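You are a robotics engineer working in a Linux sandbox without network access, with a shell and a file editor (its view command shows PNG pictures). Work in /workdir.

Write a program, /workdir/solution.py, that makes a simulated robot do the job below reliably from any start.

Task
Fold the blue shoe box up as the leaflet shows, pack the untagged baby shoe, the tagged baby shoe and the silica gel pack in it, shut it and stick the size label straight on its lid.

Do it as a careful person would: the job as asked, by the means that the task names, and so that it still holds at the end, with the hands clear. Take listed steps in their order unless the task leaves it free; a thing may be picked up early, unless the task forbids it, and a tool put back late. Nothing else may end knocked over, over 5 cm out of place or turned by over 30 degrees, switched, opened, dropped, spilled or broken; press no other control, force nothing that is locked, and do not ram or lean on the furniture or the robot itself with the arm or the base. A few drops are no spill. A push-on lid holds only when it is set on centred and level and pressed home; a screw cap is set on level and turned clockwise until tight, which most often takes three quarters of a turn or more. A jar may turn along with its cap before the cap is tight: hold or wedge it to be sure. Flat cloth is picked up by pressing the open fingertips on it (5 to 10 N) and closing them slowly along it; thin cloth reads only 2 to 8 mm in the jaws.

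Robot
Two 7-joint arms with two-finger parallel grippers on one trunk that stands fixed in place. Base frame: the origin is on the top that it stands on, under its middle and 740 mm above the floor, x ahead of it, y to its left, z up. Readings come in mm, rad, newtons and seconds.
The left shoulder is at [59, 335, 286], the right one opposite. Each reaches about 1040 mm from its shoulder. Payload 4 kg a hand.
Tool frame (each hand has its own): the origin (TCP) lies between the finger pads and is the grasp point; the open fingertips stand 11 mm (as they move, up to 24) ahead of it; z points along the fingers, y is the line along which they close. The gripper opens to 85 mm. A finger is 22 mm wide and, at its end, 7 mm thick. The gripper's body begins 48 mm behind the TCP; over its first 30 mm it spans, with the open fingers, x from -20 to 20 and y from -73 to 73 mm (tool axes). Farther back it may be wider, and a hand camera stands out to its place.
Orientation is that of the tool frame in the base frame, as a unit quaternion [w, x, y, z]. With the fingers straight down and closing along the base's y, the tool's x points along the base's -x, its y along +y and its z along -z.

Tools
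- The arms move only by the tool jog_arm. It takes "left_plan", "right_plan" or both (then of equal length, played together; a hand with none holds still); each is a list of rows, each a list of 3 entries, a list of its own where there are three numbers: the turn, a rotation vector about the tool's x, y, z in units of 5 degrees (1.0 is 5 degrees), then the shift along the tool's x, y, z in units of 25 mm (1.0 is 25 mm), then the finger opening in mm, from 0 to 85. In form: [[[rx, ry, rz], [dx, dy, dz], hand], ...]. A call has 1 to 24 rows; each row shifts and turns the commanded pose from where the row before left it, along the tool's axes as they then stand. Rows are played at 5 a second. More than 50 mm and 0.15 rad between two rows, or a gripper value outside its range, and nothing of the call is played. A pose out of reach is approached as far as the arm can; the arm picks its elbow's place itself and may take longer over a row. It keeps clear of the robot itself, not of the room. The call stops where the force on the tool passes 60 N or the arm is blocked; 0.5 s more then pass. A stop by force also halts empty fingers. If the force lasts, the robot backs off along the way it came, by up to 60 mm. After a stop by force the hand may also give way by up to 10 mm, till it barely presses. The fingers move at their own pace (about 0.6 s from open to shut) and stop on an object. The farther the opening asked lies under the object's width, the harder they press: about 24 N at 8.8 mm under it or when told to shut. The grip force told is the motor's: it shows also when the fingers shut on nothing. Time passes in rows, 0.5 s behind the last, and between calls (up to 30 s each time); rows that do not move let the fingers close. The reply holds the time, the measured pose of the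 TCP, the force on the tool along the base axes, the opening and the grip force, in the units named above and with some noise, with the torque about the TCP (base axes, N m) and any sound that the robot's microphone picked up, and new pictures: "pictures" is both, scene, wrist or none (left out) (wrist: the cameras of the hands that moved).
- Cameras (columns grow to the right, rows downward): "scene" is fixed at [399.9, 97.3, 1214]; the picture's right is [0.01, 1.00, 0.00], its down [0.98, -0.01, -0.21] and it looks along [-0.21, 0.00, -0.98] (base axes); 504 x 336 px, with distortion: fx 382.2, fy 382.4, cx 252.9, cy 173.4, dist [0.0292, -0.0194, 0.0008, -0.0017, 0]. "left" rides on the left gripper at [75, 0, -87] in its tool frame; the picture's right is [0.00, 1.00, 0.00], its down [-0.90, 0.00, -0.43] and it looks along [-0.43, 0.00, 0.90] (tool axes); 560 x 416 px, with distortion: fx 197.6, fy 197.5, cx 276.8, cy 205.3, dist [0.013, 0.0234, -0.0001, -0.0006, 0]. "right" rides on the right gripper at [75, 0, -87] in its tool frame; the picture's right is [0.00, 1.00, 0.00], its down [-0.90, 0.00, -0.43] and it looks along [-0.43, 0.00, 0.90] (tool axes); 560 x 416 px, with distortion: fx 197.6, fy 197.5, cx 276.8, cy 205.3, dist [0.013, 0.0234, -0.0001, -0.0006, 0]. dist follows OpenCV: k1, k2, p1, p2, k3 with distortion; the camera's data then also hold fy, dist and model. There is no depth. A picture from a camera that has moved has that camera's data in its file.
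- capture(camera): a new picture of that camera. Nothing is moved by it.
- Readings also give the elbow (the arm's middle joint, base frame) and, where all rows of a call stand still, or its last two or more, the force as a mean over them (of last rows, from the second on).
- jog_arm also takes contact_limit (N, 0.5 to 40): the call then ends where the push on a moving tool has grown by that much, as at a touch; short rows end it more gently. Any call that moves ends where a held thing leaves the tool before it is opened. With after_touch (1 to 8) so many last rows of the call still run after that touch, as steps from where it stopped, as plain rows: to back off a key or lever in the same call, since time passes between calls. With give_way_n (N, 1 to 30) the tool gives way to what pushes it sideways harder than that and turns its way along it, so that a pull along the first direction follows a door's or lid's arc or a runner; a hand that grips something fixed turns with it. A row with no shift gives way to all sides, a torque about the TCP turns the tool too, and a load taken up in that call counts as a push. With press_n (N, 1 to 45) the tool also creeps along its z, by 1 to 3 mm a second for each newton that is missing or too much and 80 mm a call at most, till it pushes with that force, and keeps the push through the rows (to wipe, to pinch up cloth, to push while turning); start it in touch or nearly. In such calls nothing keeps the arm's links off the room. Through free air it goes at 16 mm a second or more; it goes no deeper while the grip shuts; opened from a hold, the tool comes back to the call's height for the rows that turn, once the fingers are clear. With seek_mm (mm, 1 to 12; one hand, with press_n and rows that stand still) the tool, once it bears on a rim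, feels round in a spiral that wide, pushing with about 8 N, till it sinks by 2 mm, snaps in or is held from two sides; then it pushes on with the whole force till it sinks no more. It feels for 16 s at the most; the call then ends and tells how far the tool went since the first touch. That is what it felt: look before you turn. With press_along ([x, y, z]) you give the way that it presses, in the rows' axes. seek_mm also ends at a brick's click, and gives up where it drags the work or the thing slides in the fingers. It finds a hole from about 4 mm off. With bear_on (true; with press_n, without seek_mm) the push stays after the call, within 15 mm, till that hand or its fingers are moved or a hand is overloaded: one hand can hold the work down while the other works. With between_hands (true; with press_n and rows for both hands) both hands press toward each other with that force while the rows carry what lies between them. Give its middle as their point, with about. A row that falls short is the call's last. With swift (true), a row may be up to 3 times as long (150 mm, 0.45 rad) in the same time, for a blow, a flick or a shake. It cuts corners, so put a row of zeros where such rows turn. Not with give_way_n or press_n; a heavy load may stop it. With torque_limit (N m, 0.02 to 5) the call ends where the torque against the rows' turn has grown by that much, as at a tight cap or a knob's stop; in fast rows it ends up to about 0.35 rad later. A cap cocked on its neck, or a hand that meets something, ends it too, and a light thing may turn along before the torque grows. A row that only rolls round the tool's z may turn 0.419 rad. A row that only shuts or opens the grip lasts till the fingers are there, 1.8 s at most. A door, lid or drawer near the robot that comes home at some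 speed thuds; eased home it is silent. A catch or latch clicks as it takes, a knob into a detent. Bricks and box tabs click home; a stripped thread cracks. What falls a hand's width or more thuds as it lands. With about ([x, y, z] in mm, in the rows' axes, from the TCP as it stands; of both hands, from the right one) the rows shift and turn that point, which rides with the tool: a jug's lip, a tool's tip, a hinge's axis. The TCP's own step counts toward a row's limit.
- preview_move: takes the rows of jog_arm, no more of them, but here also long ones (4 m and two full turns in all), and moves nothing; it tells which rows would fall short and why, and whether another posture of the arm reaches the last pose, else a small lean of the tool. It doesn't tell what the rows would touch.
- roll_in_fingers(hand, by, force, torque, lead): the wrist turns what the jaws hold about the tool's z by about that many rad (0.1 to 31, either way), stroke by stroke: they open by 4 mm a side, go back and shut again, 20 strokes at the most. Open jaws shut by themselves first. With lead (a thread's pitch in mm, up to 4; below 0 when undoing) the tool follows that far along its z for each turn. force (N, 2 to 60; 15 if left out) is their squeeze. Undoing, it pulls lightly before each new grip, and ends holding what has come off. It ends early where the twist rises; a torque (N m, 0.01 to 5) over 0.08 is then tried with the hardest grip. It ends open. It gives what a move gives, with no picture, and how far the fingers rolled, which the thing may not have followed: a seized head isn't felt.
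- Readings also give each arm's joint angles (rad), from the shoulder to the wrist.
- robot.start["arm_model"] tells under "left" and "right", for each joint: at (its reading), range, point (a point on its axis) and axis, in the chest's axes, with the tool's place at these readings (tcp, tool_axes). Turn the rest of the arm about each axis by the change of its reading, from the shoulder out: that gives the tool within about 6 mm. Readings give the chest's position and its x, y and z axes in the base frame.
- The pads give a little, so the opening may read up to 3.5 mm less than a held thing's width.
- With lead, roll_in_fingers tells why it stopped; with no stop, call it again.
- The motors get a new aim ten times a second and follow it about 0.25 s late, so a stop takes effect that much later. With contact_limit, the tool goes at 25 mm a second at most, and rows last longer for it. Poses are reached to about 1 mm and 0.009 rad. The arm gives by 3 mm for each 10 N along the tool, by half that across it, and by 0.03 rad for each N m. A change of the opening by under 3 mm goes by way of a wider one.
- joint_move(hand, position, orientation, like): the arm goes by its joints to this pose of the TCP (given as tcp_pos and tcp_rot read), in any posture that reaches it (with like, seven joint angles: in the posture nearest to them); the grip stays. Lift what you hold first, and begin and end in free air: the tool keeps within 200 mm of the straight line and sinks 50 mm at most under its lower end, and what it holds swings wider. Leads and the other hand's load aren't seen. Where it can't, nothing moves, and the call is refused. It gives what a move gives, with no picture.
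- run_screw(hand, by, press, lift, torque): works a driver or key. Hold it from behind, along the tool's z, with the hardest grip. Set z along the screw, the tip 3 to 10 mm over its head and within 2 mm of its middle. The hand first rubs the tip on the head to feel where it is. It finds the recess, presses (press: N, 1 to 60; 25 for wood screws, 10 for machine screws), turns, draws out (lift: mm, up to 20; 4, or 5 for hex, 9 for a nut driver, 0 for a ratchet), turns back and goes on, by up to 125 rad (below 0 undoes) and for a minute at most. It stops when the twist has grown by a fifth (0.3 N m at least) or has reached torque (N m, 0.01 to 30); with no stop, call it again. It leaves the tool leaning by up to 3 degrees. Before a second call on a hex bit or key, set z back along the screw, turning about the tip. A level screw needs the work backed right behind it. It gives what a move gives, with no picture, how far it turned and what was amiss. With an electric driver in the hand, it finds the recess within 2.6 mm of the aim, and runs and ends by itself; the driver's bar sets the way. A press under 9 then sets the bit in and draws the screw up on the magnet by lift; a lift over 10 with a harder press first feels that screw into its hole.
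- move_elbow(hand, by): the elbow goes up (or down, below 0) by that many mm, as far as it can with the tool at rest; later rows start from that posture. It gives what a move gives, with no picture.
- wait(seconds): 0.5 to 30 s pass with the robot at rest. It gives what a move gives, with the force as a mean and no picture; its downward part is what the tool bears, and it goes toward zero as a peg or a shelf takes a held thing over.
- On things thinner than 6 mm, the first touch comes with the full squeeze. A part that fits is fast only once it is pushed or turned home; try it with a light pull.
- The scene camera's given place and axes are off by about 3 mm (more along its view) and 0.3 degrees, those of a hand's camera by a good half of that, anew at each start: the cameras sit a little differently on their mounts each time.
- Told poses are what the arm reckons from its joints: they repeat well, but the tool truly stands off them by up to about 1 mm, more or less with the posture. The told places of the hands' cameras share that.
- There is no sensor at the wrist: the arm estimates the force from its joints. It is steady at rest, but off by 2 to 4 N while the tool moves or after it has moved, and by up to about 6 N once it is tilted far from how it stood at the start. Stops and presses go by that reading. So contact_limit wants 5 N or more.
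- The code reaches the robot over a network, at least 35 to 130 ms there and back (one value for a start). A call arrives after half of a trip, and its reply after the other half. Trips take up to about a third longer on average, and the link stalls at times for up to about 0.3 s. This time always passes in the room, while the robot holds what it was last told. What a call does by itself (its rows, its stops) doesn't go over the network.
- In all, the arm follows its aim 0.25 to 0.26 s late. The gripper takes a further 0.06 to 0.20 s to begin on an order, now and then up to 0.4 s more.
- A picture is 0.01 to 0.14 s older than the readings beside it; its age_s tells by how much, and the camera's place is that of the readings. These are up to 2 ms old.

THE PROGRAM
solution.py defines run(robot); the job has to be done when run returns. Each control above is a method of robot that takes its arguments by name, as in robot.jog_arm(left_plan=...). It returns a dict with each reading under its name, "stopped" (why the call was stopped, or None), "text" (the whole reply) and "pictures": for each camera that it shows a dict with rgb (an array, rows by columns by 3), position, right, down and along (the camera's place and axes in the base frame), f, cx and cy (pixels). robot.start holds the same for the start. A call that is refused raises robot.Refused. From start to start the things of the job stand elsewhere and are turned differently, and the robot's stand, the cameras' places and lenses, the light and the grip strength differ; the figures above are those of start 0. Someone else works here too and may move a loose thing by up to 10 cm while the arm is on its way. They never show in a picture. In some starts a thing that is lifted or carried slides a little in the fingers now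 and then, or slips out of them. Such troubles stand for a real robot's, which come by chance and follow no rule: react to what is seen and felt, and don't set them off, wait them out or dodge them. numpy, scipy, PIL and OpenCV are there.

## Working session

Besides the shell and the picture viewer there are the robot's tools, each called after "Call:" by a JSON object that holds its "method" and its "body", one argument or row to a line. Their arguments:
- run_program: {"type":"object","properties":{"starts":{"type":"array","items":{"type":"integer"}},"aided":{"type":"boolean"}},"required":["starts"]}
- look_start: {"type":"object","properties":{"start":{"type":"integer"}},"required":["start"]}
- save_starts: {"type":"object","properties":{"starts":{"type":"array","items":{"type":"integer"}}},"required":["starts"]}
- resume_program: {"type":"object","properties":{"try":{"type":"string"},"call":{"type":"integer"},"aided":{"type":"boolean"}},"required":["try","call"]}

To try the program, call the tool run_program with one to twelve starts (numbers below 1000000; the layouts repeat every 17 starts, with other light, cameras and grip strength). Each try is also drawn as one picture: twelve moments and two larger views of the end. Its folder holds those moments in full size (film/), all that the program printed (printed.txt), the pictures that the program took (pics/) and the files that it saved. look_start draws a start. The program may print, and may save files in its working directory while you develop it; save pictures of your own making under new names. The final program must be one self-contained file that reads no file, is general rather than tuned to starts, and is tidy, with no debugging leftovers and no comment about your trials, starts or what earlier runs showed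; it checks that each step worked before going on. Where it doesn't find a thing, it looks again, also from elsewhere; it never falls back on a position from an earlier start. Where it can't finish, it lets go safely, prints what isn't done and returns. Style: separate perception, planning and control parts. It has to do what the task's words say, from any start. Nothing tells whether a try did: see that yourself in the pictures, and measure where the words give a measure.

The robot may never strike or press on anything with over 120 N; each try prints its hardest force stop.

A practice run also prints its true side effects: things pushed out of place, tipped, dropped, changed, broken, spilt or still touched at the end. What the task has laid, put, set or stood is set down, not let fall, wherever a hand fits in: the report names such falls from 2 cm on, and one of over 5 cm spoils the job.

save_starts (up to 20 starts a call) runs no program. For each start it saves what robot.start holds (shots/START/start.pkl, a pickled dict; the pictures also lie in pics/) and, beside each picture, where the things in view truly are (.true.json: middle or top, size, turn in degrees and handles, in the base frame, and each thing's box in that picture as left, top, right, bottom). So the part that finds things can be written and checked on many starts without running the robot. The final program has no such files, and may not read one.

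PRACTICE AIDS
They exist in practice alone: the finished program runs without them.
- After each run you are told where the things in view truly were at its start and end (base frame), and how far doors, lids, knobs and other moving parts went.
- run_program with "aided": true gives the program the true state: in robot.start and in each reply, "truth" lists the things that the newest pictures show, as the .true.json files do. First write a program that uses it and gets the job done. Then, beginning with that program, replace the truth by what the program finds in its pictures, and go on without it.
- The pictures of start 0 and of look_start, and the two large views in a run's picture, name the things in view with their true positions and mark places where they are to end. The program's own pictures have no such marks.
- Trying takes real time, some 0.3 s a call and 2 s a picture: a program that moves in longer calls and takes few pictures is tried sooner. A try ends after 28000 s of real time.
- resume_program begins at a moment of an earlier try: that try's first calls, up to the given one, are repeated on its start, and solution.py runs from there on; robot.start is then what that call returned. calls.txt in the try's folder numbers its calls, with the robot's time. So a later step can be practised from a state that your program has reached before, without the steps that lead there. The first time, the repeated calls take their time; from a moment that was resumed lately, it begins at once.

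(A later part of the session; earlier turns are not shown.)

```bash
cd /workdir; python3 - <<'E'
import json,pickle,numpy as np
# parts in the box frame
for s in [0,1,4,13,14]:
    T={}
    for c in ['scene','left','right']:
        for t in json.load(open(f'shots/{s}/pics/000_{c}.true.json'))['things']: T[t['name']]=t
    b=T['blue shoe box']; a=np.radians(b['yaw']); c=np.array(b['centre'])
    R=np.array([[np.cos(a),np.sin(a),0],[-np.sin(a),np.cos(a),0],[0,0,1]])
    print('==',s,b)
    for n,t in T.items():
        if n.startswith('blue') and 'moves' in t:
            f=lambda p:np.round(R@(np.array(p)-c),1).tolist()
            print('  ',n,'c',f(t['centre']),'piv',f(t['pivot']),'ax',np.round(R@t['axis'],2).tolist(),[f(h) for h in t.get('handles',[])],t['shut_open'])
        elif n.startswith('blue') and 'top' in t: print('  ',n,np.round(R@(np.array(t['top'])-c),1),t['size'])
E
```

```text
== 0 {'name': 'blue shoe box', 'centre': [227.0, 219.0, 2.0], 'size': [216.0, 133.0, 3.0], 'yaw': 84.0, 'tilt': 0, 'foot_top_z': [0.0, 3.0], 'box': [316, -10, 476, 114]}
   blue shoe box inside [-0.4  4.   1. ] [172.0, 106.0]
   blue shoe box left front ear c [-134.9, -103.7, 0.0] piv [-104.5, -105.5, 0.0] ax [-0.01, 1.0, 0.0] [[-158.4, -100.1, 0.0]] [90.0, 0.0]
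   blue shoe box left wall top c [-186.9, -1.5, 0.0] piv [-182.9, -1.1, 0.0] ax [-0.01, 1.0, 0.0] [] [90.0, 0.0]
   blue shoe box left outer wall c [-145.7, -1.2, 0.0] piv [-108.6, -0.3, 0.0] ax [-0.01, 1.0, 0.0] [] [90.0, 0.0]
   blue shoe box left inner wall c [-227.1, -1.7, 0.0] piv [-190.0, -0.9, 0.0] ax [-0.01, 1.0, 0.0] [[-256.2, -1.8, 0.0]] [90.0, 0.0]
   blue shoe box front wall c [0.8, -103.5, 0.0] piv [-0.1, -66.4, 0.0] ax [-1.0, -0.01, 0.0] [] [90.0, 0.0]
   blue shoe box right inner wall c [227.1, 1.7, 0.0] piv [190.0, 0.9, 0.0] ax [0.01, -1.0, 0.0] [[256.2, 1.8, 0.0]] [90.0, 0.0]
   blue shoe box right front ear c [135.4, -102.4, 0.0] piv [105.5, -104.5, 0.0] ax [0.01, -1.0, 0.0] [[160.1, -97.8, 0.0]] [90.0, 0.0]
== 1 {'name': 'blue shoe box', 'centre': [480.0, -92.0, 2.0], 'size': [216.0, 133.0, 3.0], 'yaw': 144.0, 'tilt': 0, 'foot_top_z': [0.0, 3.0], 'box': [373, 89, 511, 214]}
   blue shoe box inside [-0.1  3.6  1. ] [172.0, 106.0]
   blue shoe box front wall c [-0.8, -104.4, 0.0] piv [-0.6, -67.2, 0.0] ax [-1.0, 0.0, 0.0] [] [90.0, 0.0]
   blue shoe box right front ear c [134.6, -103.7, 0.0] piv [103.6, -105.2, 0.0] ax [-0.0, -1.0, 0.0] [[158.9, -99.6, 0.0]] [90.0, 0.0]
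   blue shoe box left front ear c [-135.8, -102.4, 0.0] piv [-106.0, -104.2, 0.0] ax [0.0, 1.0, 0.0] [[-160.1, -97.8, 0.0]] [90.0, 0.0]
   blue shoe box right outer wall c [146.0, -0.2, 0.0] piv [108.0, -0.6, 0.0] ax [-0.0, -1.0, 0.0] [] [90.0, 0.0]
   blue shoe box left lid wing c [-124.7, 207.3, 0.0] piv [-97.1, 205.1, 0.0] ax [0.0, 1.0, 0.0] [[-154.1, 220.6, 0.0]] [90.0, 0.0]
   blue shoe box left outer wall c [-146.0, 0.2, 0.0] piv [-108.8, 0.1, 0.0] ax [0.0, 1.0, 0.0] [] [90.0, 0.0]
   blue shoe box right wall top c [186.8, -0.2, 0.0] piv [183.2, -0.4, 0.0] ax [-0.0, -1.0, 0.0] [] [90.0, 0.0]
   blue shoe box back wall c [-0.0, 103.8, 0.0] piv [-0.2, 66.6, 0.0] ax [1.0, -0.0, 0.0] [] [90.0, 0.0]
== 4 {'name': 'blue shoe box', 'centre': [291.0, 38.0, 2.0], 'size': [216.0, 133.0, 3.0], 'yaw': 112.0, 'tilt': 0, 'foot_top_z': [0.0, 3.0], 'box': [442, -52, 625, 132]}
   blue shoe box inside [0.6 4.1 1. ] [172.0, 106.0]
   blue shoe box front wall c [1.1, -104.0, 0.0] piv [1.3, -66.3, 0.0] ax [-1.0, -0.0, 0.0] [] [90.0, 0.0]
   blue shoe box left front ear c [-134.4, -103.2, 0.0] piv [-103.8, -104.7, 0.0] ax [-0.0, 1.0, 0.0] [[-158.6, -98.8, 0.0]] [90.0, 0.0]
   blue shoe box left inner wall c [-226.6, -0.1, 0.0] piv [-189.8, 0.1, 0.0] ax [-0.0, 1.0, 0.0] [[-255.7, -0.2, 0.0]] [90.0, 0.0]
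   blue shoe box left wall top c [-186.6, -0.1, 0.0] piv [-182.5, -0.7, 0.0] ax [-0.0, 1.0, 0.0] [] [90.0, 0.0]
   blue shoe box right front ear c [135.6, -102.2, 0.0] piv [105.7, -104.2, 0.0] ax [0.0, -1.0, 0.0] [[159.9, -98.0, 0.0]] [90.0, 0.0]
   blue shoe box left outer wall c [-145.8, -0.4, 0.0] piv [-108.1, -0.6, 0.0] ax [-0.0, 1.0, 0.0] [] [90.0, 0.0]
   blue shoe box left back ear c [-134.6, 101.9, 0.0] piv [-104.4, 104.7, 0.0] ax [-0.0, 1.0, 0.0] [[-158.6, 98.6, 0.0]] [90.0, 0.0]
== 13 {'name': 'blue shoe box', 'centre': [293.0, -202.0, 2.0], 'size': [216.0, 133.0, 3.0], 'yaw': 106.0, 'tilt': 0, 'foot_top_z': [0.0, 3.0], 'box': [423, 215, 543, 283]}
   blue shoe box inside [0.1 4.1 1. ] [172.0, 106.0]
   blue shoe box right front ear c [135.1, -102.2, 0.0] piv [105.4, -104.1, 0.0] ax [0.0, -1.0, 0.0] [[159.2, -97.7, 0.0]] [90.0, 0.0]
   blue shoe box right outer wall c [145.9, 0.8, 0.0] piv [108.2, 0.2, 0.0] ax [0.0, -1.0, 0.0] [] [90.0, 0.0]
   blue shoe box right wall top c [186.4, 0.6, 0.0] piv [183.2, 0.5, 0.0] ax [0.0, -1.0, 0.0] [] [90.0, 0.0]
   blue shoe box front wall c [0.3, -104.1, 0.0] piv [-0.3, -66.5, 0.0] ax [-1.0, -0.0, 0.0] [] [90.0, 0.0]
   blue shoe box right inner wall c [226.9, 0.5, 0.0] piv [189.6, 0.8, 0.0] ax [0.0, -1.0, 0.0] [[256.0, 0.4, 0.0]] [90.0, 0.0]
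   blue shoe box right back ear c [134.6, 102.9, 0.0] piv [104.1, 105.4, 0.0] ax [0.0, -1.0, 0.0] [[158.5, 99.2, 0.0]] [90.0, 0.0]
== 14 {'name': 'blue shoe box', 'centre': [238.0, 221.0, 2.0], 'size': [216.0, 133.0, 3.0], 'yaw': -119.0, 'tilt': 0, 'foot_top_z': [0.0, 3.0], 'box': [331, -29, 517, 140]}
   blue shoe box inside [-0.2  4.5  1. ] [172.0, 106.0]
   blue shoe box right lid wing c [123.6, 208.0, 0.0] piv [95.1, 205.9, 0.0] ax [0.01, -1.0, 0.0] [[153.5, 222.3, 0.0]] [90.0, 0.0]
   blue shoe box right back ear c [134.3, 104.2, 0.0] piv [104.7, 106.1, 0.0] ax [0.01, -1.0, 0.0] [[159.1, 100.8, 0.0]] [90.0, 0.0]
   blue shoe box lid c [-1.6, 207.2, 0.0] piv [-1.1, 142.3, 0.0] ax [1.0, 0.01, 0.0] [] [90.0, 0.0]
   blue shoe box tuck flap c [-2.2, 305.2, 0.0] piv [-1.7, 271.2, 0.0] ax [1.0, 0.01, 0.0] [[-2.0, 331.6, 0.0]] [90.0, 0.0]
   blue shoe box left inner wall c [-226.9, -1.1, 0.0] piv [-190.2, -1.4, 0.0] ax [-0.01, 1.0, 0.0] [[-256.4, -1.5, 0.0]] [90.0, 0.0]
   blue shoe box back wall c [-0.9, 104.7, 0.0] piv [-0.6, 67.1, 0.0] ax [1.0, 0.01, 0.0] [] [90.0, 0.0]
```

Call:
{"method": "look_start", "body": {
  "start": 14
}}

```text
time_s: 0.0
left_tcp_pos: [446.0, 595.3, 279.7]
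left_tcp_rot: [0.0, 0.0, 1.0, 0.001]
left_ft_force: [0.0, 0.0, 0.0]
left_ft_torque: [0.0, 0.0, 0.0]
left_width: 85.1
left_gripper_force: 0.0
left_joint angles: [-0.346, 0.412, 0.391, 1.447, -0.157, 1.312, -2.395]
left_elbow: [219.0, 392.9, 670.0]
right_tcp_pos: [375.8, 2.7, 306.7]
right_tcp_rot: [0.0, 0.0, 1.0, 0.0]
right_ft_force: [0.0, 0.0, 0.0]
right_ft_torque: [0.0, 0.0, 0.0]
right_width: 85.1
right_gripper_force: 0.1
right_joint angles: [0.808, 0.367, -0.002, 1.405, 0.0, 1.372, 2.334]
right_elbow: [168.1, -224.8, 679.1]
chest position: [-0.1, 0.1, 285.7]
chest axes: [[1.0, 0.0, 0.0], [0.0, 1.0, 0.0], [0.0, 0.0, 1.0]]
pictures: runs/002_start14/pics/000_scene.png, runs/002_start14/pics/000_right.png, runs/002_start14/pics/000_left.png
```

```bash
cd /workdir; python3 -c "
import pickle,cv2,numpy as np
ims=[]
for s in [1,4,5,14,15,7]:
    d=pickle.load(open(f'shots/{s}/start.pkl','rb'))
    for c in ['left','right']:
        im=d['pictures'][c]['rgb'][:,:,::-1].copy()
        cv2.putText(im,str(s)+c,(5,400),0,0.7,(0,0,255),2)
        ims.append(im)
cv2.imwrite('v/a.png',np.vstack([np.hstack(ims[i*4:i*4+4]) for i in range(3)]))
"
```

```text
(no output)
```

View /workdir/v/a.png

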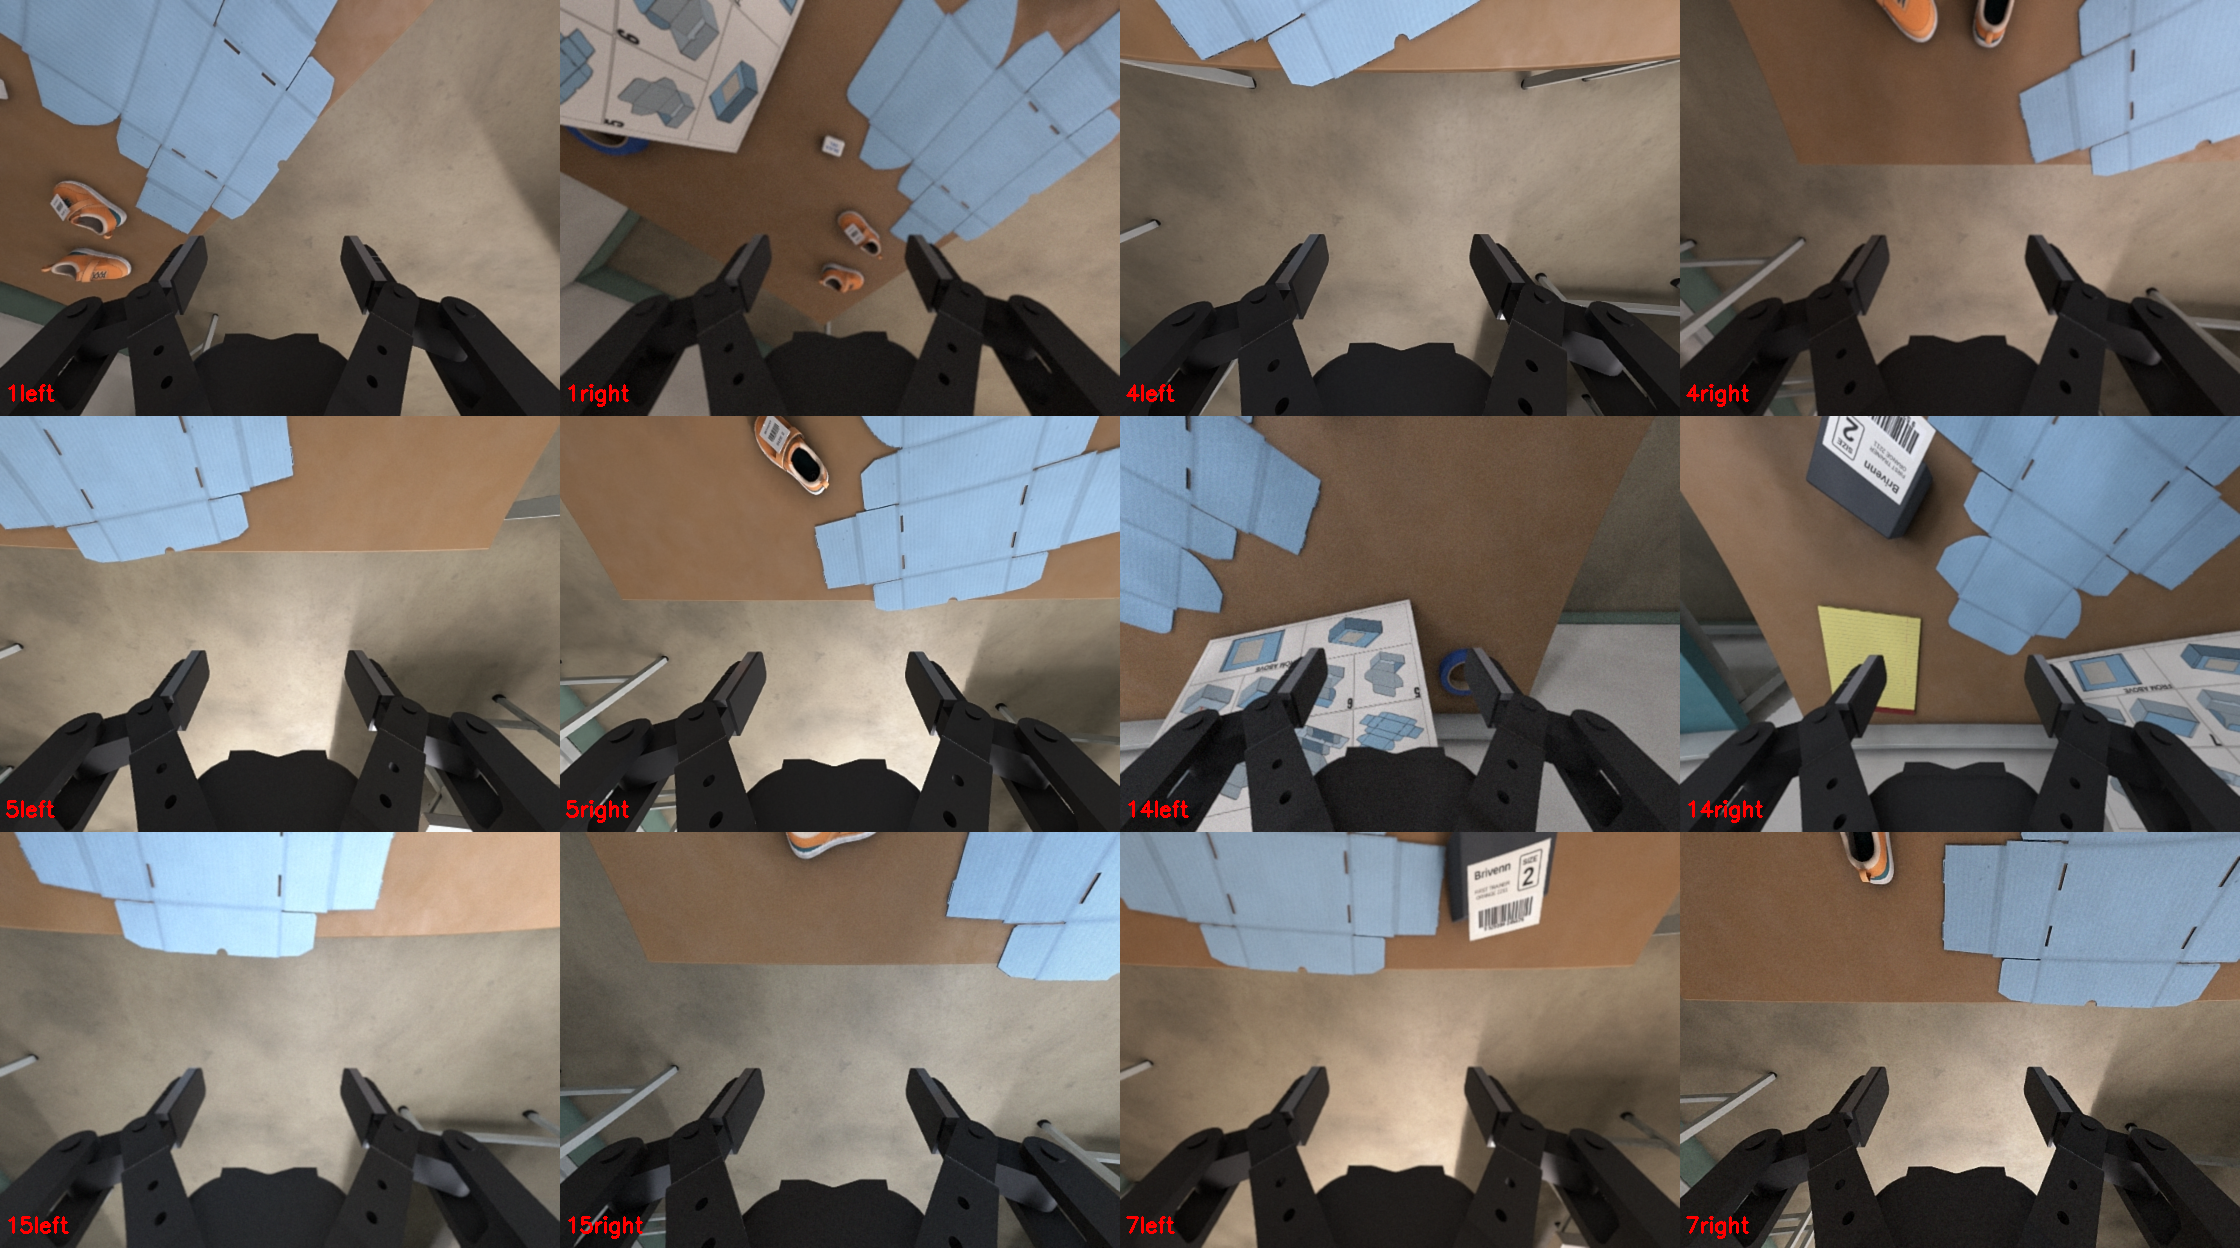

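```bash
cd /workdir; mkdir -p src; cat > src/x0.py <<'E'
import numpy as np, time, json
from scipy.spatial.transform import Rotation as Rot
def qR(q): return Rot.from_quat([q[1],q[2],q[3],q[0]]).as_matrix()
def Rq(R):
    q=Rot.from_matrix(R).as_quat(); return [float(q[3]),float(q[0]),float(q[1]),float(q[2])]
def rows_to(p,R,p1,R1,w,step=40,ang=0.14):
    rv=Rot.from_matrix(R.T@R1).as_rotvec()
    n=max(1,int(np.ceil(max(np.linalg.norm(p1-p)/step,np.linalg.norm(rv)/ang))))
    rows=[];Rc=R.copy()
    for i in range(n):
        rows.append([list(map(float,rv/n/np.radians(5))),list(map(float,Rc.T@((p1-p)/n)/25)),w])
        Rc=Rc@Rot.from_rotvec(rv/n).as_matrix()
    return rows
def run(robot):
    st=[robot.start]
    def go(side,p1,R1,w=85,pic=None):
        p=np.array(st[0][side+'_tcp_pos']);R=qR(st[0][side+'_tcp_rot'])
        rows=rows_to(p,R,np.array(p1,float),R1,w)
        while rows:
            kw={side+'_plan':rows[:24]}; rows=rows[24:]
            if pic and not rows: kw['pictures']=pic
            t=time.time()
            st[0]=robot.jog_arm(**kw)
        print(side,'target',p1,np.round(Rq(R1),3),'got',st[0][side+'_tcp_pos'],st[0][side+'_tcp_rot'],st[0]['stopped'],'real',time.time()-t)
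    D=np.diag([-1.,1,-1])
    ry=lambda a:Rot.from_euler('y',a,degrees=True).as_matrix()
    rz=lambda a:Rot.from_euler('z',a,degrees=True).as_matrix()
    go('left',[470,480,330],rz(-25)@ry(-25)@D,0,'wrist')
    print(st[0]['text']); print(list(st[0].keys())); print(json.dumps(st[0].get('truth'))[:1500])
    go('left',[500,480,300],rz(-25)@ry(-15)@D,0,'wrist')
    go('left',[446,595,300],D,85)
    go('right',[300,190,260],ry(25)@D,85,'both')
    go('right',[400,130,160],ry(25)@D,85,'wrist')
    go('right',[250,220,160],ry(25)@D,85,'wrist')
    print(robot.preview_move(right_plan=[[[0,0,0],[10,0,0],85],[[0,0,0],[10,0,0],85]])['text'])
    r=robot.capture(camera='scene'); print(r['text'],list(r.keys()))
    print([a for a in dir(robot) if not a.startswith('_')])
E
cp src/x0.py solution.py
```

```text
(no output)
```

Call:
{"method": "run_program", "body": {
  "starts": [14],
  "aided": true
}}

```text
start 14: the program ran to its end; ended at 9 s after 8 calls; force stops 0; side effects: none; picture: runs/003_start14/film.png
truly, at the start (base frame, mm): blue shoe box middle [238.0, 221.0, 2.0], turned -119.0 degrees; untagged baby shoe middle [86.0, 656.0, 31.0], turned 72.0 degrees; blue shoe box inside top [242.0, 219.0, 3.0], turned -119.0 degrees; tagged baby shoe middle [166.0, 528.0, 31.0], turned -116.0 degrees; silica gel pack middle [33.0, 569.0, 13.0], turned -177.0 degrees; size label middle [206.0, -90.0, 75.0], turned -126.0 degrees; blue shoe box right lid wing middle [360.0, 12.0, 2.0], turned to 0.0 degrees (shut 90.0, open 0.0); leaflet middle [638.0, 436.0, 133.0], turned -77.0 degrees; label feeder middle [236.0, -112.0, 38.0], turned -126.0 degrees; blue shoe box right back ear middle [264.0, 53.0, 2.0], turned to 0.0 degrees (shut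 90.0, open 0.0); blue shoe box lid middle [420.0, 122.0, 2.0], turned to -0.0 degrees (shut 90.0, open 0.0); blue shoe box tuck flap middle [506.0, 75.0, 2.0], turned to -0.0 degrees (shut 90.0, open 0.0); blue shoe box left inner wall middle [347.0, 420.0, 2.0], turned to 0.0 degrees (shut 90.0, open 0.0); blue shoe box back wall middle [330.0, 171.0, 2.0], turned to -0.0 degrees (shut 90.0, open 0.0); baby shoe tag middle [190.0, 517.0, 52.0], turned to 0.0 degrees (shut -10.0, open 30.0); shoe strap middle [172.0, 525.0, 46.0], turned to -0.0 degrees (shut 0.0, open 110.0)
truly, at the end (base frame, mm): blue shoe box middle [238.0, 221.0, 2.0], turned -119.0 degrees; untagged baby shoe middle [86.0, 656.0, 31.0], turned 72.0 degrees; blue shoe box inside top [242.0, 219.0, 3.0], turned -119.0 degrees; tagged baby shoe middle [166.0, 528.0, 31.0], turned -116.0 degrees; silica gel pack middle [33.0, 569.0, 13.0], turned -177.0 degrees; size label middle [206.0, -90.0, 75.0], turned -126.0 degrees; blue shoe box back wall middle [330.0, 171.0, 2.0], turned to -0.0 degrees (shut 90.0, open 0.0); blue shoe box front wall middle [147.0, 270.0, 2.0], turned to 0.0 degrees (shut 90.0, open 0.0); blue shoe box left outer wall middle [308.0, 349.0, 2.0], turned to -0.0 degrees (shut 90.0, open 0.0); blue shoe box right outer wall middle [169.0, 93.0, 2.0], turned to -0.0 degrees (shut 90.0, open 0.0); blue shoe box left back ear middle [393.0, 290.0, 2.0], turned to 0.0 degrees (shut 90.0, open 0.0); blue shoe box right back ear middle [264.0, 53.0, 2.0], turned to 0.0 degrees (shut 90.0, open 0.0); blue shoe box left front ear middle [213.0, 389.0, 2.0], turned to -0.0 degrees (shut 90.0, open 0.0); blue shoe box right front ear middle [84.0, 151.0, 2.0], turned to -0.0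 degrees (shut 90.0, open 0.0); blue shoe box left wall top middle [328.0, 385.0, 2.0], turned to 0.0 degrees (shut 90.0, open 0.0); blue shoe box right wall top middle [149.0, 57.0, 2.0], turned to 0.0 degrees (shut 90.0, open 0.0)
truly, parts that move: blue shoe box right lid wing turns from 90 (shut) to 0 (open) degrees: 0 at the start, 0 to 0 on the way, 0 at the end; blue shoe box right back ear turns from 90 (shut) to 0 (open) degrees: 0 at the start, 0 to 0 on the way, 0 at the end; blue shoe box lid turns from 90 (shut) to 0 (open) degrees: -0 at the start, -0 to -0 on the way, -0 at the end; blue shoe box tuck flap turns from 90 (shut) to 0 (open) degrees: -0 at the start, -0 to -0 on the way, -0 at the end; blue shoe box left inner wall turns from 90 (shut) to 0 (open) degrees: 0 at the start, 0 to 0 on the way, 0 at the end; blue shoe box back wall turns from 90 (shut) to 0 (open) degrees: -0 at the start, -0 to -0 on the way, -0 at the end; baby shoe tag turns from -10 (shut) to 30 (open) degrees: 0 at the start, 0 to 0 on the way, 0 at the end; shoe strap turns from 0 (shut) to 110 (open) degrees: -0 at the start, -0 to -0 on the way, -0 at the end
e tool's z of", 'chest position', 'chest axes', 'truth', 'pictures']
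[{"name": "blue shoe box", "centre": [238.0, 221.0, 2.0], "size": [216.0, 133.0, 3.0], "yaw": -119.0, "tilt": 0, "foot_top_z": [0.0, 3.0]}, {"name": "untagged baby shoe", "centre": [86.0, 656.0, 31.0], "size": [54.0, 135.0, 62.0], "yaw": 72.0, "tilt": 0, "foot_top_z": [0.0, 62.0]}, {"name": "blue shoe box inside", "top": [242.0, 219.0, 3.0], "size": [172.0, 106.0], "yaw": -119.0}, {"name": "tagged baby shoe", "centre": [166.0, 528.0, 31.0], "size": [54.0, 135.0, 62.0], "yaw": -116.0, "tilt": 0, "foot_top_z": [0.0, 62.0]}, {"name": "silica gel pack", "centre": [33.0, 569.0, 13.0], "size": [40.0, 30.0, 25.0], "yaw": -177.0, "tilt": 0, "foot_top_z": [0.0, 25.0]}, {"name": "size label", "centre": [206.0, -90.0, 75.0], "size": [102.0, 92.0, 0.0], "yaw": -126.0, "tilt": 0, "foot_top_z": [74.0, 76.0]}, {"name": "leaflet", "centre": [638.0, 436.0, 133.0], "size": [420.0, 193.0, 265.0], "yaw": -77.0, "tilt": 0, "foot_top_z": [0.0, 265.0]}, {"name": "blue shoe box right lid wing", "centre": [360.0, 12.0, 2.0], "handles": [[358.0, -21.0, 2.0]], "moves": "turns", "axis": [-0.88, 0.48, 0.0], "pivot": [372.0, 38.0, 2.0], "now": 0.0, "shut_open": [90.0, 0.0]}, {"name": "label feeder", "centre": [236.0, -112.0, 38.0], "size": [120.0, 118.0, 75.0], "yaw": -126.0, "tilt": 0, "foot_top_z": [0.0, 75.0]}, {"name": "blue shoe box right back ear", "centre": [264.0, 53.0, 2.0], "handles": [[249.0, 33.0, 2.0]], "moves": "turns", "axis": [-0.88, 0.48, 0.0], "pivot": [280.0, 78.0, 2.0], "now": 0.0, "sh
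left target [500, 480, 300] [ 0.127  0.215  0.968 -0.028] got [500.7, 480.6, 299.7] [0.13, 0.214, 0.968, -0.028] None real 2.5991246700286865
left target [446, 595, 300] [0. 0. 1. 0.] got [445.7, 595.1, 300.6] [-0.002, 0.0, 1.0, -0.003] None real 1.9279096126556396
right target [300, 190, 260] [-0.216  0.     0.976  0.   ] got [299.7, 189.5, 259.8] [-0.218, 0.0, 0.976, -0.002] None real 4.493227481842041
right target [400, 130, 160] [-0.216  0.     0.976  0.   ] got [400.6, 130.6, 159.9] [-0.217, -0.001, 0.976, 0.001] None real 4.05476450920105
right target [250, 220, 160] [-0.216  0.     0.976  0.   ] got [250.4, 220.2, 160.2] [-0.214, 0.0, 0.977, -0.001] None real 3.230748414993286
right hand would fall short: row 1, 2 (row 1: the arm would meet the other arm; short by 91.0 mm and 0.0 rad; another posture of the arm reaches the last pose)
taken ['stopped', 'text', 'taken', 'truth', 'pictures']
['Refused', 'start']
```

```bash
cd /workdir; ls runs/003_start14 runs/003_start14/pics; head -c 2200 runs/003_start14/printed.txt; cat runs/003_start14/calls.txt | cut -c1-200; python3 -c "
import cv2,glob,numpy as np
fs=sorted(glob.glob('runs/003_start14/pics/*left.png'))
print(fs)
im=cv2.imread(fs[-2]);cv2.imwrite('v/a.png',cv2.resize(cv2.rotate(im,cv2.ROTATE_180),None,fx=3,fy=3,interpolation=cv2.INTER_CUBIC))
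"
```

```text
runs/003_start14:
calls.txt
film
film.png
pics
printed.txt
solution.py

runs/003_start14/pics:
000_left.json
000_left.png
000_right.json
000_right.png
000_scene.json
000_scene.png
001_left.json
001_left.png
002_left.json
002_left.png
004_right.json
004_right.png
004_scene.json
004_scene.png
005_right.json
005_right.png
006_right.json
006_right.png
008_scene.json
008_scene.png
left target [470, 480, 330] [ 0.211  0.211  0.953 -0.047] got [469.7, 479.7, 330.2] [0.21, 0.211, 0.954, -0.046] None real 3.58374285697937
time_s: 1.6
left_tcp_pos: [469.7, 479.7, 330.2]
left_tcp_rot: [0.21, 0.211, 0.954, -0.046]
left_ft_force: [0.4, 1.3, 0.8]
left_ft_torque: [-0.24, 0.12, 0.27]
left_width: 0.0
left_gripper_force: 28.4
left_joint angles: [-0.4, 0.129, 0.246, 1.742, -0.463, 1.103, -1.888]
left_elbow: [109.1, 357.0, 702.9]
right_tcp_pos: [375.7, 2.7, 306.7]
right_tcp_rot: [0.0, 0.0, 1.0, 0.0]
right_ft_force: [-0.3, -0.4, 0.2]
right_ft_torque: [0.11, -0.04, -0.02]
right_width: 85.1
right_gripper_force: 0.1
right_joint angles: [0.808, 0.367, -0.002, 1.405, 0.0, 1.372, 2.334]
right_elbow: [168.1, -224.8, 679.1]
left joints allow a turn about the tool's z of: [5.061, -1.222]
chest position: [-0.1, 0.1, 285.7]
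chest axes: [[1.0, 0.0, 0.0], [0.0, 1.0, 0.0], [0.0, 0.0, 1.0]]
['stopped', 'text', 'time_s', 'left_tcp_pos', 'left_tcp_rot', 'left_ft_force', 'left_ft_torque', 'left_width', 'left_gripper_force', 'left_joint angles', 'left_elbow', 'right_tcp_pos', 'right_tcp_rot', 'right_ft_force', 'right_ft_torque', 'right_width', 'right_gripper_force', 'right_joint angles', 'right_elbow', "left joints allow a turn about the tool's z of", 'chest position', 'chest axes', 'truth', 'pictures']
[{"name": "blue shoe box", "centre": [238.0, 221.0, 2.0], "size": [216.0, 133.0, 3.0], "yaw": -119.0, "tilt": 0, "foot_top_z": [0.0, 3.0]}, {"name": "untagged baby shoe", "centre": [86.0, 656.0, 31.0], "size": [54.0, 135.0, 62.0], "yaw": 72.0, "tilt": 0, "foot_top_z": [0.0, 62.0]}, {"name": "blue shoe box inside", "top": [242.0, 219.0, 3.0], "size": [172.0, 106.0], "yaw": -119.0}, {"name": "tagged baby shoe", "centre": [166.0, 528.0, 31.0], "size": [54.0, 135.0, 62.0], "yaw": -116.0, "tilt": 0, "foot_top_z": [0.0, 62.0]}, {"name": "silica gel pack", "centre": [33.0, 569.0, 13.0], "size": [40.0, 30.0, 25.0], "yaw": -177.0, "tilt": 0, "foot_top_z": [0.0, 25.0]}, {"name": "size label", "centre": [206.0, -90.0, 75.0], "size": [102.0, 92.0, 0.0], "yaw": -126.0, "tilt": 0, "foot_top_z": [74.0, 76.0]}, {"name": "leaflet", "centre": [638.0, 436.0, 133.0], "size": [420.0, 193.0, 2651 1.6 s jog_arm
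2 2.6 s jog_arm
3 4.0 s jog_arm
4 5.9 s jog_arm
5 7.3 s jog_arm
6 8.9 s jog_arm
7 8.9 s preview_move
8 9.0 s capture
['runs/003_start14/pics/000_left.png', 'runs/003_start14/pics/001_left.png', 'runs/003_start14/pics/002_left.png']
```

View /workdir/v/a.png

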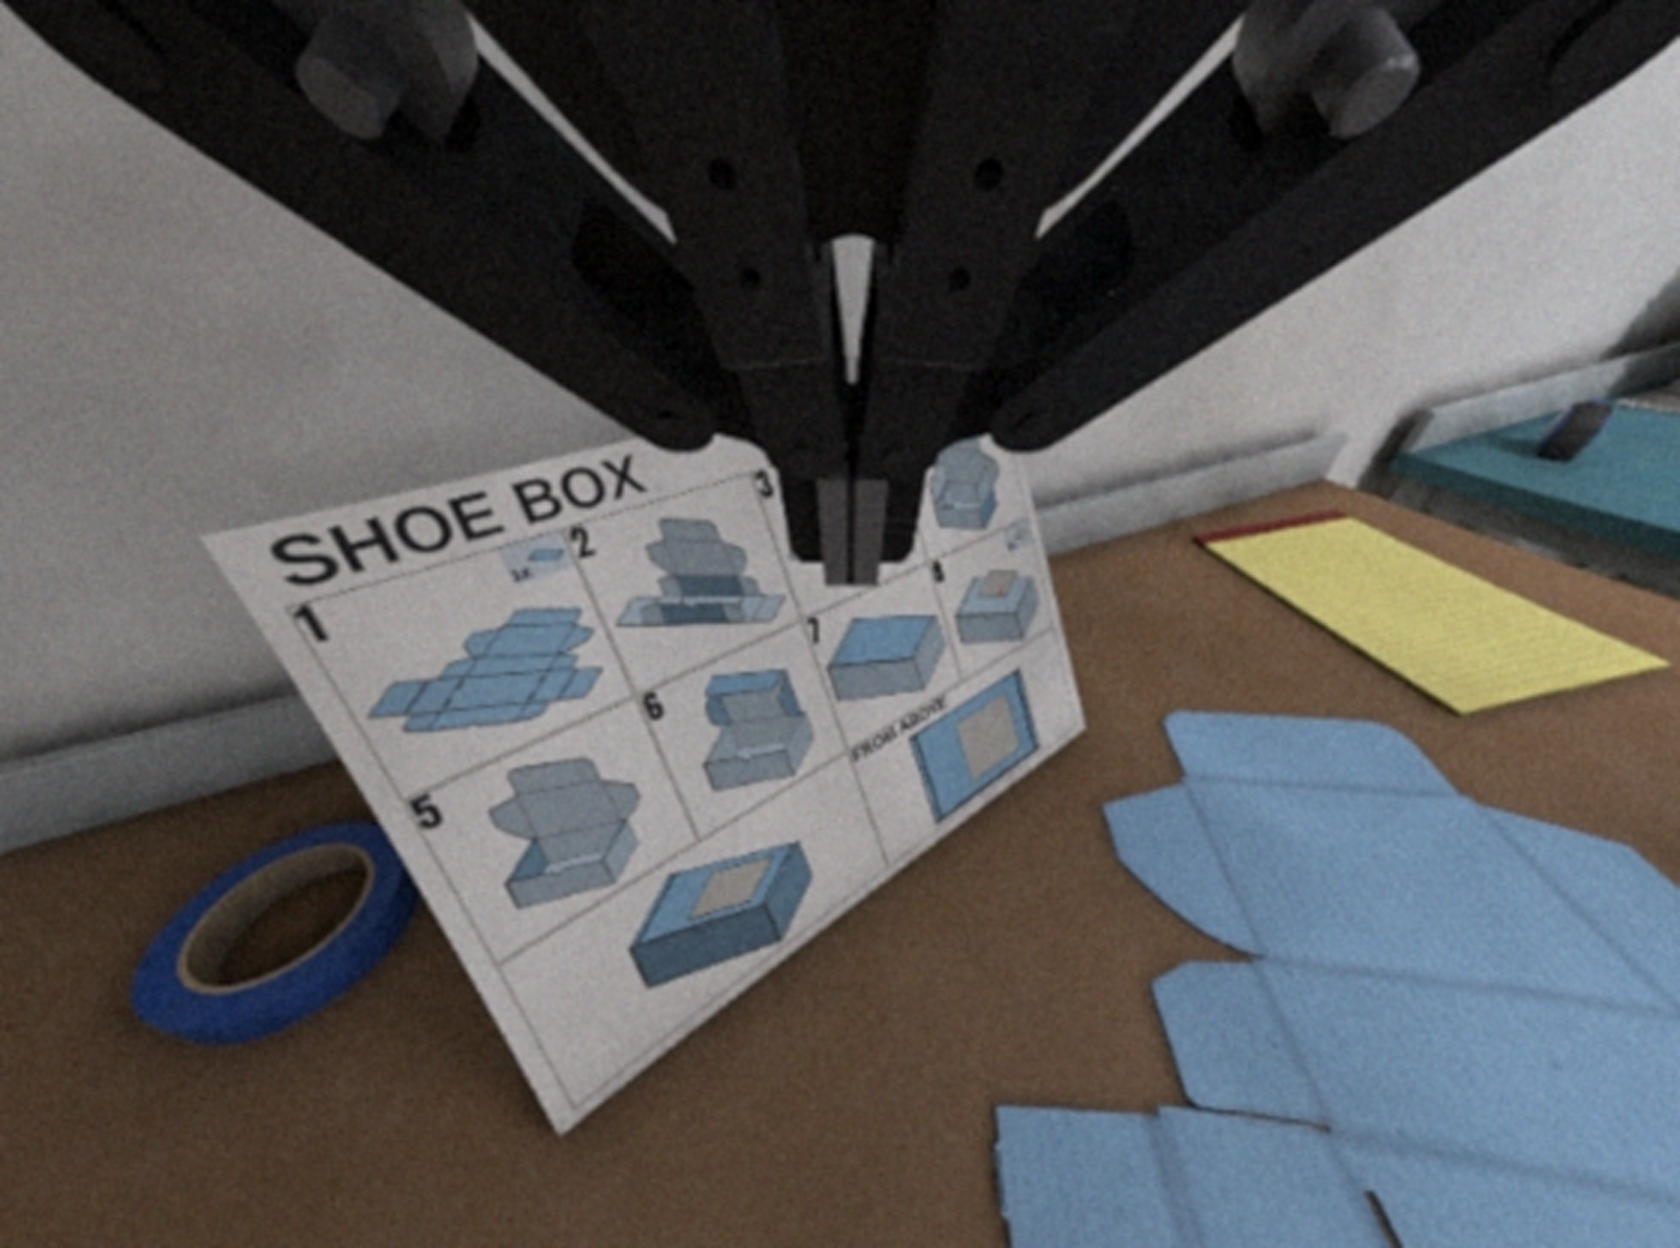

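```bash
cd /workdir; cat > tools.py <<'E'
import json,cv2,numpy as np,glob,pickle
def load(png):
    c=json.load(open(png[:-4]+'.json'))
    for k in ['position','right','down','along','dist']: c[k]=np.array(c[k],float)
    c['rgb']=cv2.imread(png)[:,:,::-1].copy(); return c
def project(c,P):
    d=np.asarray(P,float)-c['position']
    z=d@c['along']; x=d@c['right']/z; y=d@c['down']/z
    k1,k2,p1,p2,k3=c['dist']; r2=x*x+y*y; f=1+k1*r2+k2*r2*r2+k3*r2**3
    xd=x*f+2*p1*x*y+p2*(r2+2*x*x); yd=y*f+p1*(r2+2*y*y)+2*p2*x*y
    u=c['f']*xd+c['cx']; v=c['fy']*yd+c['cy']
    bad=(z<=1)|(r2>5)
    return np.stack([np.where(bad,-1e4,u),np.where(bad,-1e4,v)],-1)
def rectify(c,o,ex,ey,xr,yr,s=2):
    xs=np.arange(xr[0],xr[1],1/s); ys=np.arange(yr[1],yr[0],-1/s)
    X,Y=np.meshgrid(xs,ys)
    P=np.array(o,float)+X[...,None]*np.array(ex)+Y[...,None]*np.array(ey)
    uv=project(c,P).astype(np.float32)
    return cv2.remap(c['rgb'],uv[...,0],uv[...,1],cv2.INTER_CUBIC)
def grid(im,xr,yr,s,step=20):
    im=im.copy(); ov=im.copy()
    for x in range(int(np.ceil(xr[0]/step))*step,int(xr[1]),step):
        px=int((x-xr[0])*s); cv2.line(ov,(px,0),(px,im.shape[0]),(255,0,0),1); cv2.putText(im,str(x),(px-10,10),0,0.35,(255,255,0),1)
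    for y in range(int(np.ceil(yr[0]/step))*step,int(yr[1]),step):
        py=int((yr[1]-y)*s); cv2.line(ov,(0,py),(im.shape[1],py),(255,0,0),1); cv2.putText(im,str(y),(0,py+4),0,0.35,(255,255,0),1)
    return cv2.addWeighted(im,0.75,ov,0.25,0)
def save(n,im): cv2.imwrite('v/'+n+'.png',im[:,:,::-1])
def sheet(files,out='v/a.png',cols=3,scale=1.0,rot=False):
    ims=[]
    for f in files:
        im=cv2.imread(f)
        if rot and 'scene' not in f: im=cv2.rotate(im,cv2.ROTATE_180)
        im=cv2.resize(im,(int(560*scale),int(416*scale)),interpolation=cv2.INTER_AREA if scale<1 else cv2.INTER_CUBIC)
        cv2.putText(im,f.split('/')[-1][:-4],(5,15),0,0.5,(0,0,255),2); ims.append(im)
    while len(ims)%cols: ims.append(ims[0]*0)
    cv2.imwrite(out,np.vstack([np.hstack(ims[i:i+cols]) for i in range(0,len(ims),cols)]))
E
python3 - <<'E'
from tools import *
a=np.radians(-118.6); ex=[np.cos(a),np.sin(a),0]; ey=[-np.sin(a),np.cos(a),0]
c=load('runs/003_start14/pics/004_right.png')
xr=(-290,290);yr=(-160,360)
save('a',grid(rectify(c,[238,221,3],ex,ey,xr,yr,2.5),xr,yr,2.5))
E
cat > src/x1.py <<'E'
exec(open('/workdir/src/x0.py').read().split('def run')[0])
def run(robot):
    st=[robot.start]
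    def go(side,p1,R1,w=85,pic=None):
        p=np.array(st[0][side+'_tcp_pos']);R=qR(st[0][side+'_tcp_rot'])
        rows=rows_to(p,R,np.array(p1,float),R1,w)
        while rows:
            kw={side+'_plan':rows[:24]}; rows=rows[24:]
            if pic and not rows: kw['pictures']=pic
            st[0]=robot.jog_arm(**kw)
        print(side,'target',np.round(p1),'got',st[0][side+'_tcp_pos'],st[0]['stopped'])
    D=np.diag([-1.,1,-1])
    ry=lambda a:Rot.from_euler('y',a,degrees=True).as_matrix()
    rz=lambda a:Rot.from_euler('z',a,degrees=True).as_matrix()
    R=rz(13)@ry(-40)@D
    c=np.array([638,436,133.]); ex=rz(-77)[:,0]; n=rz(13)@np.array([-np.cos(.55),0,np.sin(.55)]); up=np.cross(n,ex)
    for a,b in [(-100,60),(90,60),(90,-40),(-100,-40)]:
        cam=c+a*ex+b*up+n*185
        go('left',cam-R@np.array([75,0,-87.]),R,85,'wrist')
E
cat src/x0.py | sed '/^def run/,$d' > solution.py; tail -n +2 src/x1.py >> solution.py
```

```text
(no output)
```

View /workdir/v/a.png

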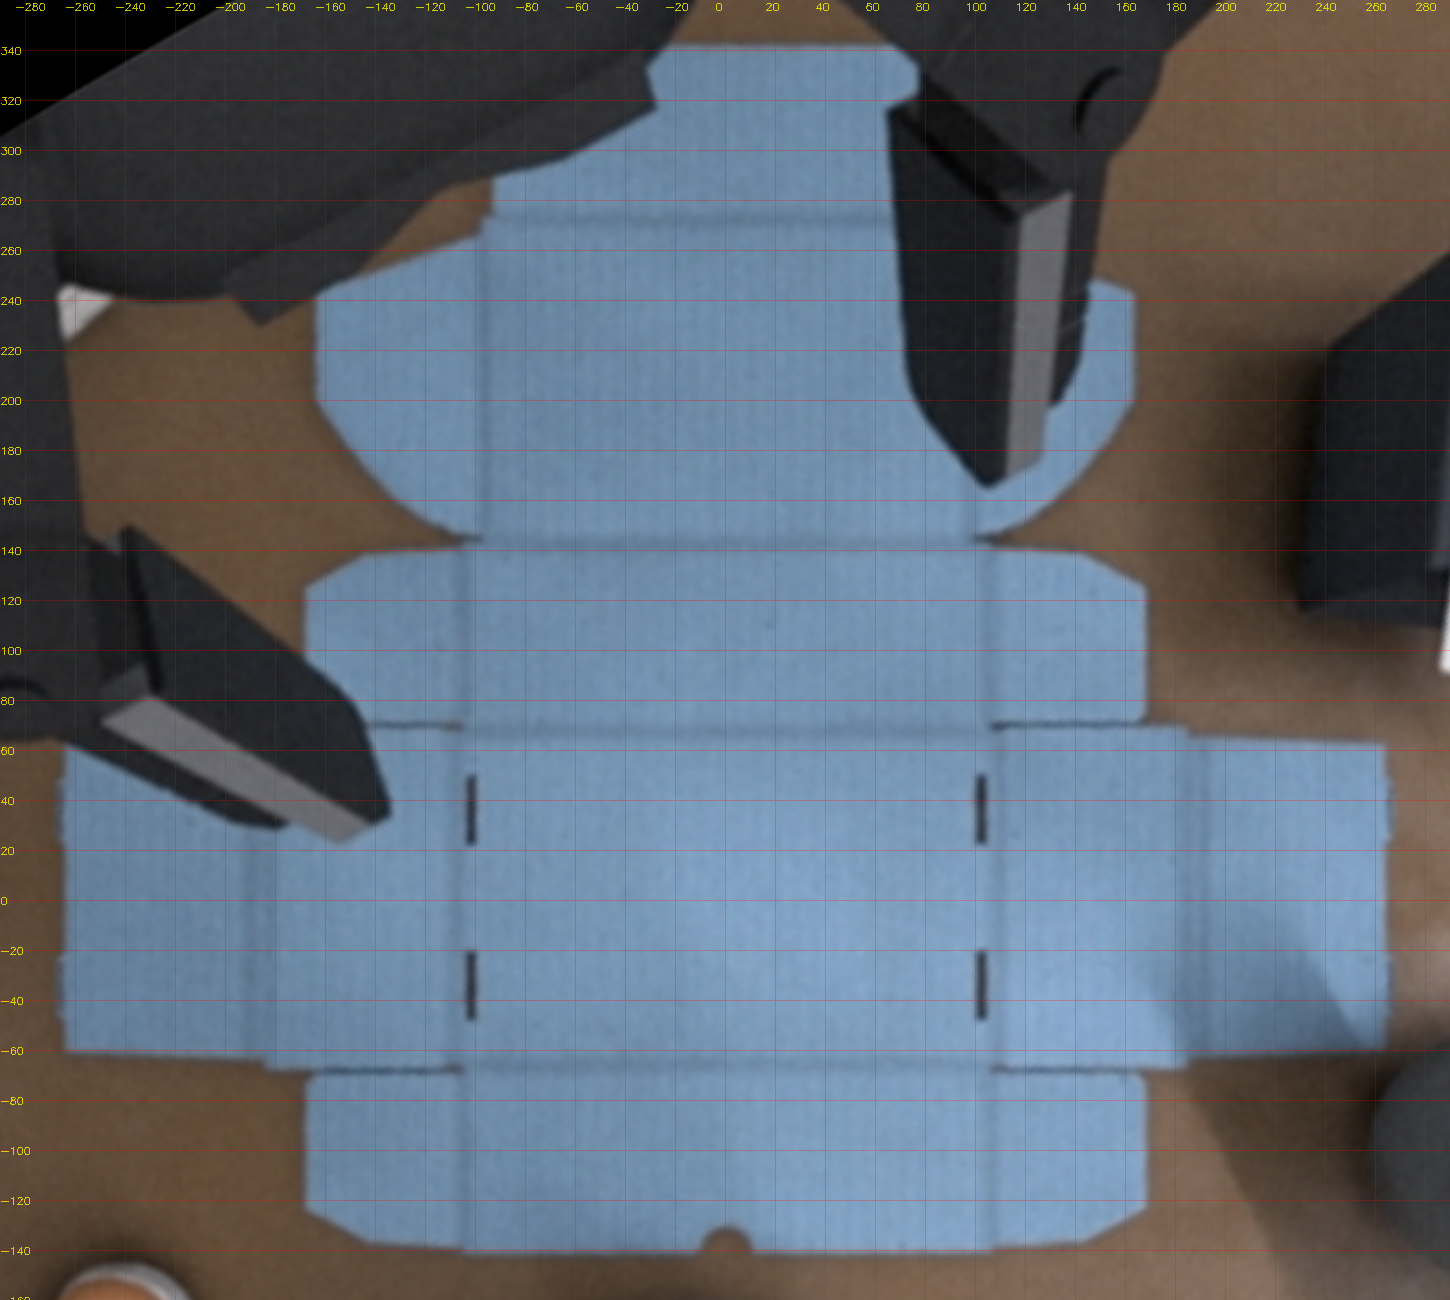

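Call:
{"method": "run_program", "body": {
  "starts": [14]
}}

```text
start 14: the program ran to its end; ended at 7 s after 4 calls; force stops 0; side effects: none; picture: runs/004_start14/film.png
truly, at the start (base frame, mm): blue shoe box middle [238.0, 221.0, 2.0], turned -119.0 degrees; untagged baby shoe middle [86.0, 656.0, 31.0], turned 72.0 degrees; blue shoe box inside top [242.0, 219.0, 3.0], turned -119.0 degrees; tagged baby shoe middle [166.0, 528.0, 31.0], turned -116.0 degrees; silica gel pack middle [33.0, 569.0, 13.0], turned -177.0 degrees; size label middle [206.0, -90.0, 75.0], turned -126.0 degrees; blue shoe box right lid wing middle [360.0, 12.0, 2.0], turned to 0.0 degrees (shut 90.0, open 0.0); leaflet middle [638.0, 436.0, 133.0], turned -77.0 degrees; label feeder middle [236.0, -112.0, 38.0], turned -126.0 degrees; blue shoe box right back ear middle [264.0, 53.0, 2.0], turned to 0.0 degrees (shut 90.0, open 0.0); blue shoe box lid middle [420.0, 122.0, 2.0], turned to -0.0 degrees (shut 90.0, open 0.0); blue shoe box tuck flap middle [506.0, 75.0, 2.0], turned to -0.0 degrees (shut 90.0, open 0.0); blue shoe box left inner wall middle [347.0, 420.0, 2.0], turned to 0.0 degrees (shut 90.0, open 0.0); blue shoe box back wall middle [330.0, 171.0, 2.0], turned to -0.0 degrees (shut 90.0, open 0.0); baby shoe tag middle [190.0, 517.0, 52.0], turned to 0.0 degrees (shut -10.0, open 30.0); shoe strap middle [172.0, 525.0, 46.0], turned to -0.0 degrees (shut 0.0, open 110.0)
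truly, at the end (base frame, mm): blue shoe box middle [238.0, 221.0, 2.0], turned -119.0 degrees; untagged baby shoe middle [86.0, 656.0, 31.0], turned 72.0 degrees; blue shoe box inside top [242.0, 219.0, 3.0], turned -119.0 degrees; tagged baby shoe middle [166.0, 528.0, 31.0], turned -116.0 degrees; silica gel pack middle [33.0, 569.0, 13.0], turned -177.0 degrees; size label middle [206.0, -90.0, 75.0], turned -126.0 degrees; leaflet middle [638.0, 436.0, 133.0], turned -77.0 degrees; blue shoe box left inner wall middle [347.0, 420.0, 2.0], turned to 0.0 degrees (shut 90.0, open 0.0); blue shoe box right lid wing middle [360.0, 12.0, 2.0], turned to 0.0 degrees (shut 90.0, open 0.0); masking tape middle [670.0, 750.0, 13.0], turned -90.0 degrees; blue shoe box left wall top middle [328.0, 385.0, 2.0], turned to 0.0 degrees (shut 90.0, open 0.0); label feeder middle [236.0, -112.0, 38.0], turned -126.0 degrees; blue shoe box left back ear middle [393.0, 290.0, 2.0], turned to 0.0 degrees (shut 90.0, open 0.0); blue shoe box right back ear middle [264.0, 53.0, 2.0], turned to 0.0 degrees (shut 90.0, open 0.0); blue shoe box lid middle [420.0, 122.0, 2.0], turned to -0.0 degrees (shut 90.0, open 0.0); blue shoe box tuck flap middle [506.0, 75.0, 2.0], turned to -0.0 degrees (shut 90.0, open 0.0)
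truly, parts that move: blue shoe box right lid wing turns from 90 (shut) to 0 (open) degrees: 0 at the start, 0 to 0 on the way, 0 at the end; blue shoe box right back ear turns from 90 (shut) to 0 (open) degrees: 0 at the start, 0 to 0 on the way, 0 at the end; blue shoe box lid turns from 90 (shut) to 0 (open) degrees: -0 at the start, -0 to -0 on the way, -0 at the end; blue shoe box tuck flap turns from 90 (shut) to 0 (open) degrees: -0 at the start, -0 to -0 on the way, -0 at the end; blue shoe box left inner wall turns from 90 (shut) to 0 (open) degrees: 0 at the start, 0 to 0 on the way, 0 at the end; blue shoe box back wall turns from 90 (shut) to 0 (open) degrees: -0 at the start, -0 to -0 on the way, -0 at the end; baby shoe tag turns from -10 (shut) to 30 (open) degrees: 0 at the start, 0 to 0 on the way, 0 at the end; shoe strap turns from 0 (shut) to 110 (open) degrees: -0 at the start, -0 to -0 on the way, -0 at the end
left target [603. 531. 262.] got [602.8, 530.5, 263.2] None
left target [646. 345. 262.] got [645.6, 344.5, 261.8] None
left target [595. 334. 177.] got [594.6, 335.3, 177.2] None
left target [552. 519. 177.] got [552.0, 518.6, 176.8] None
```

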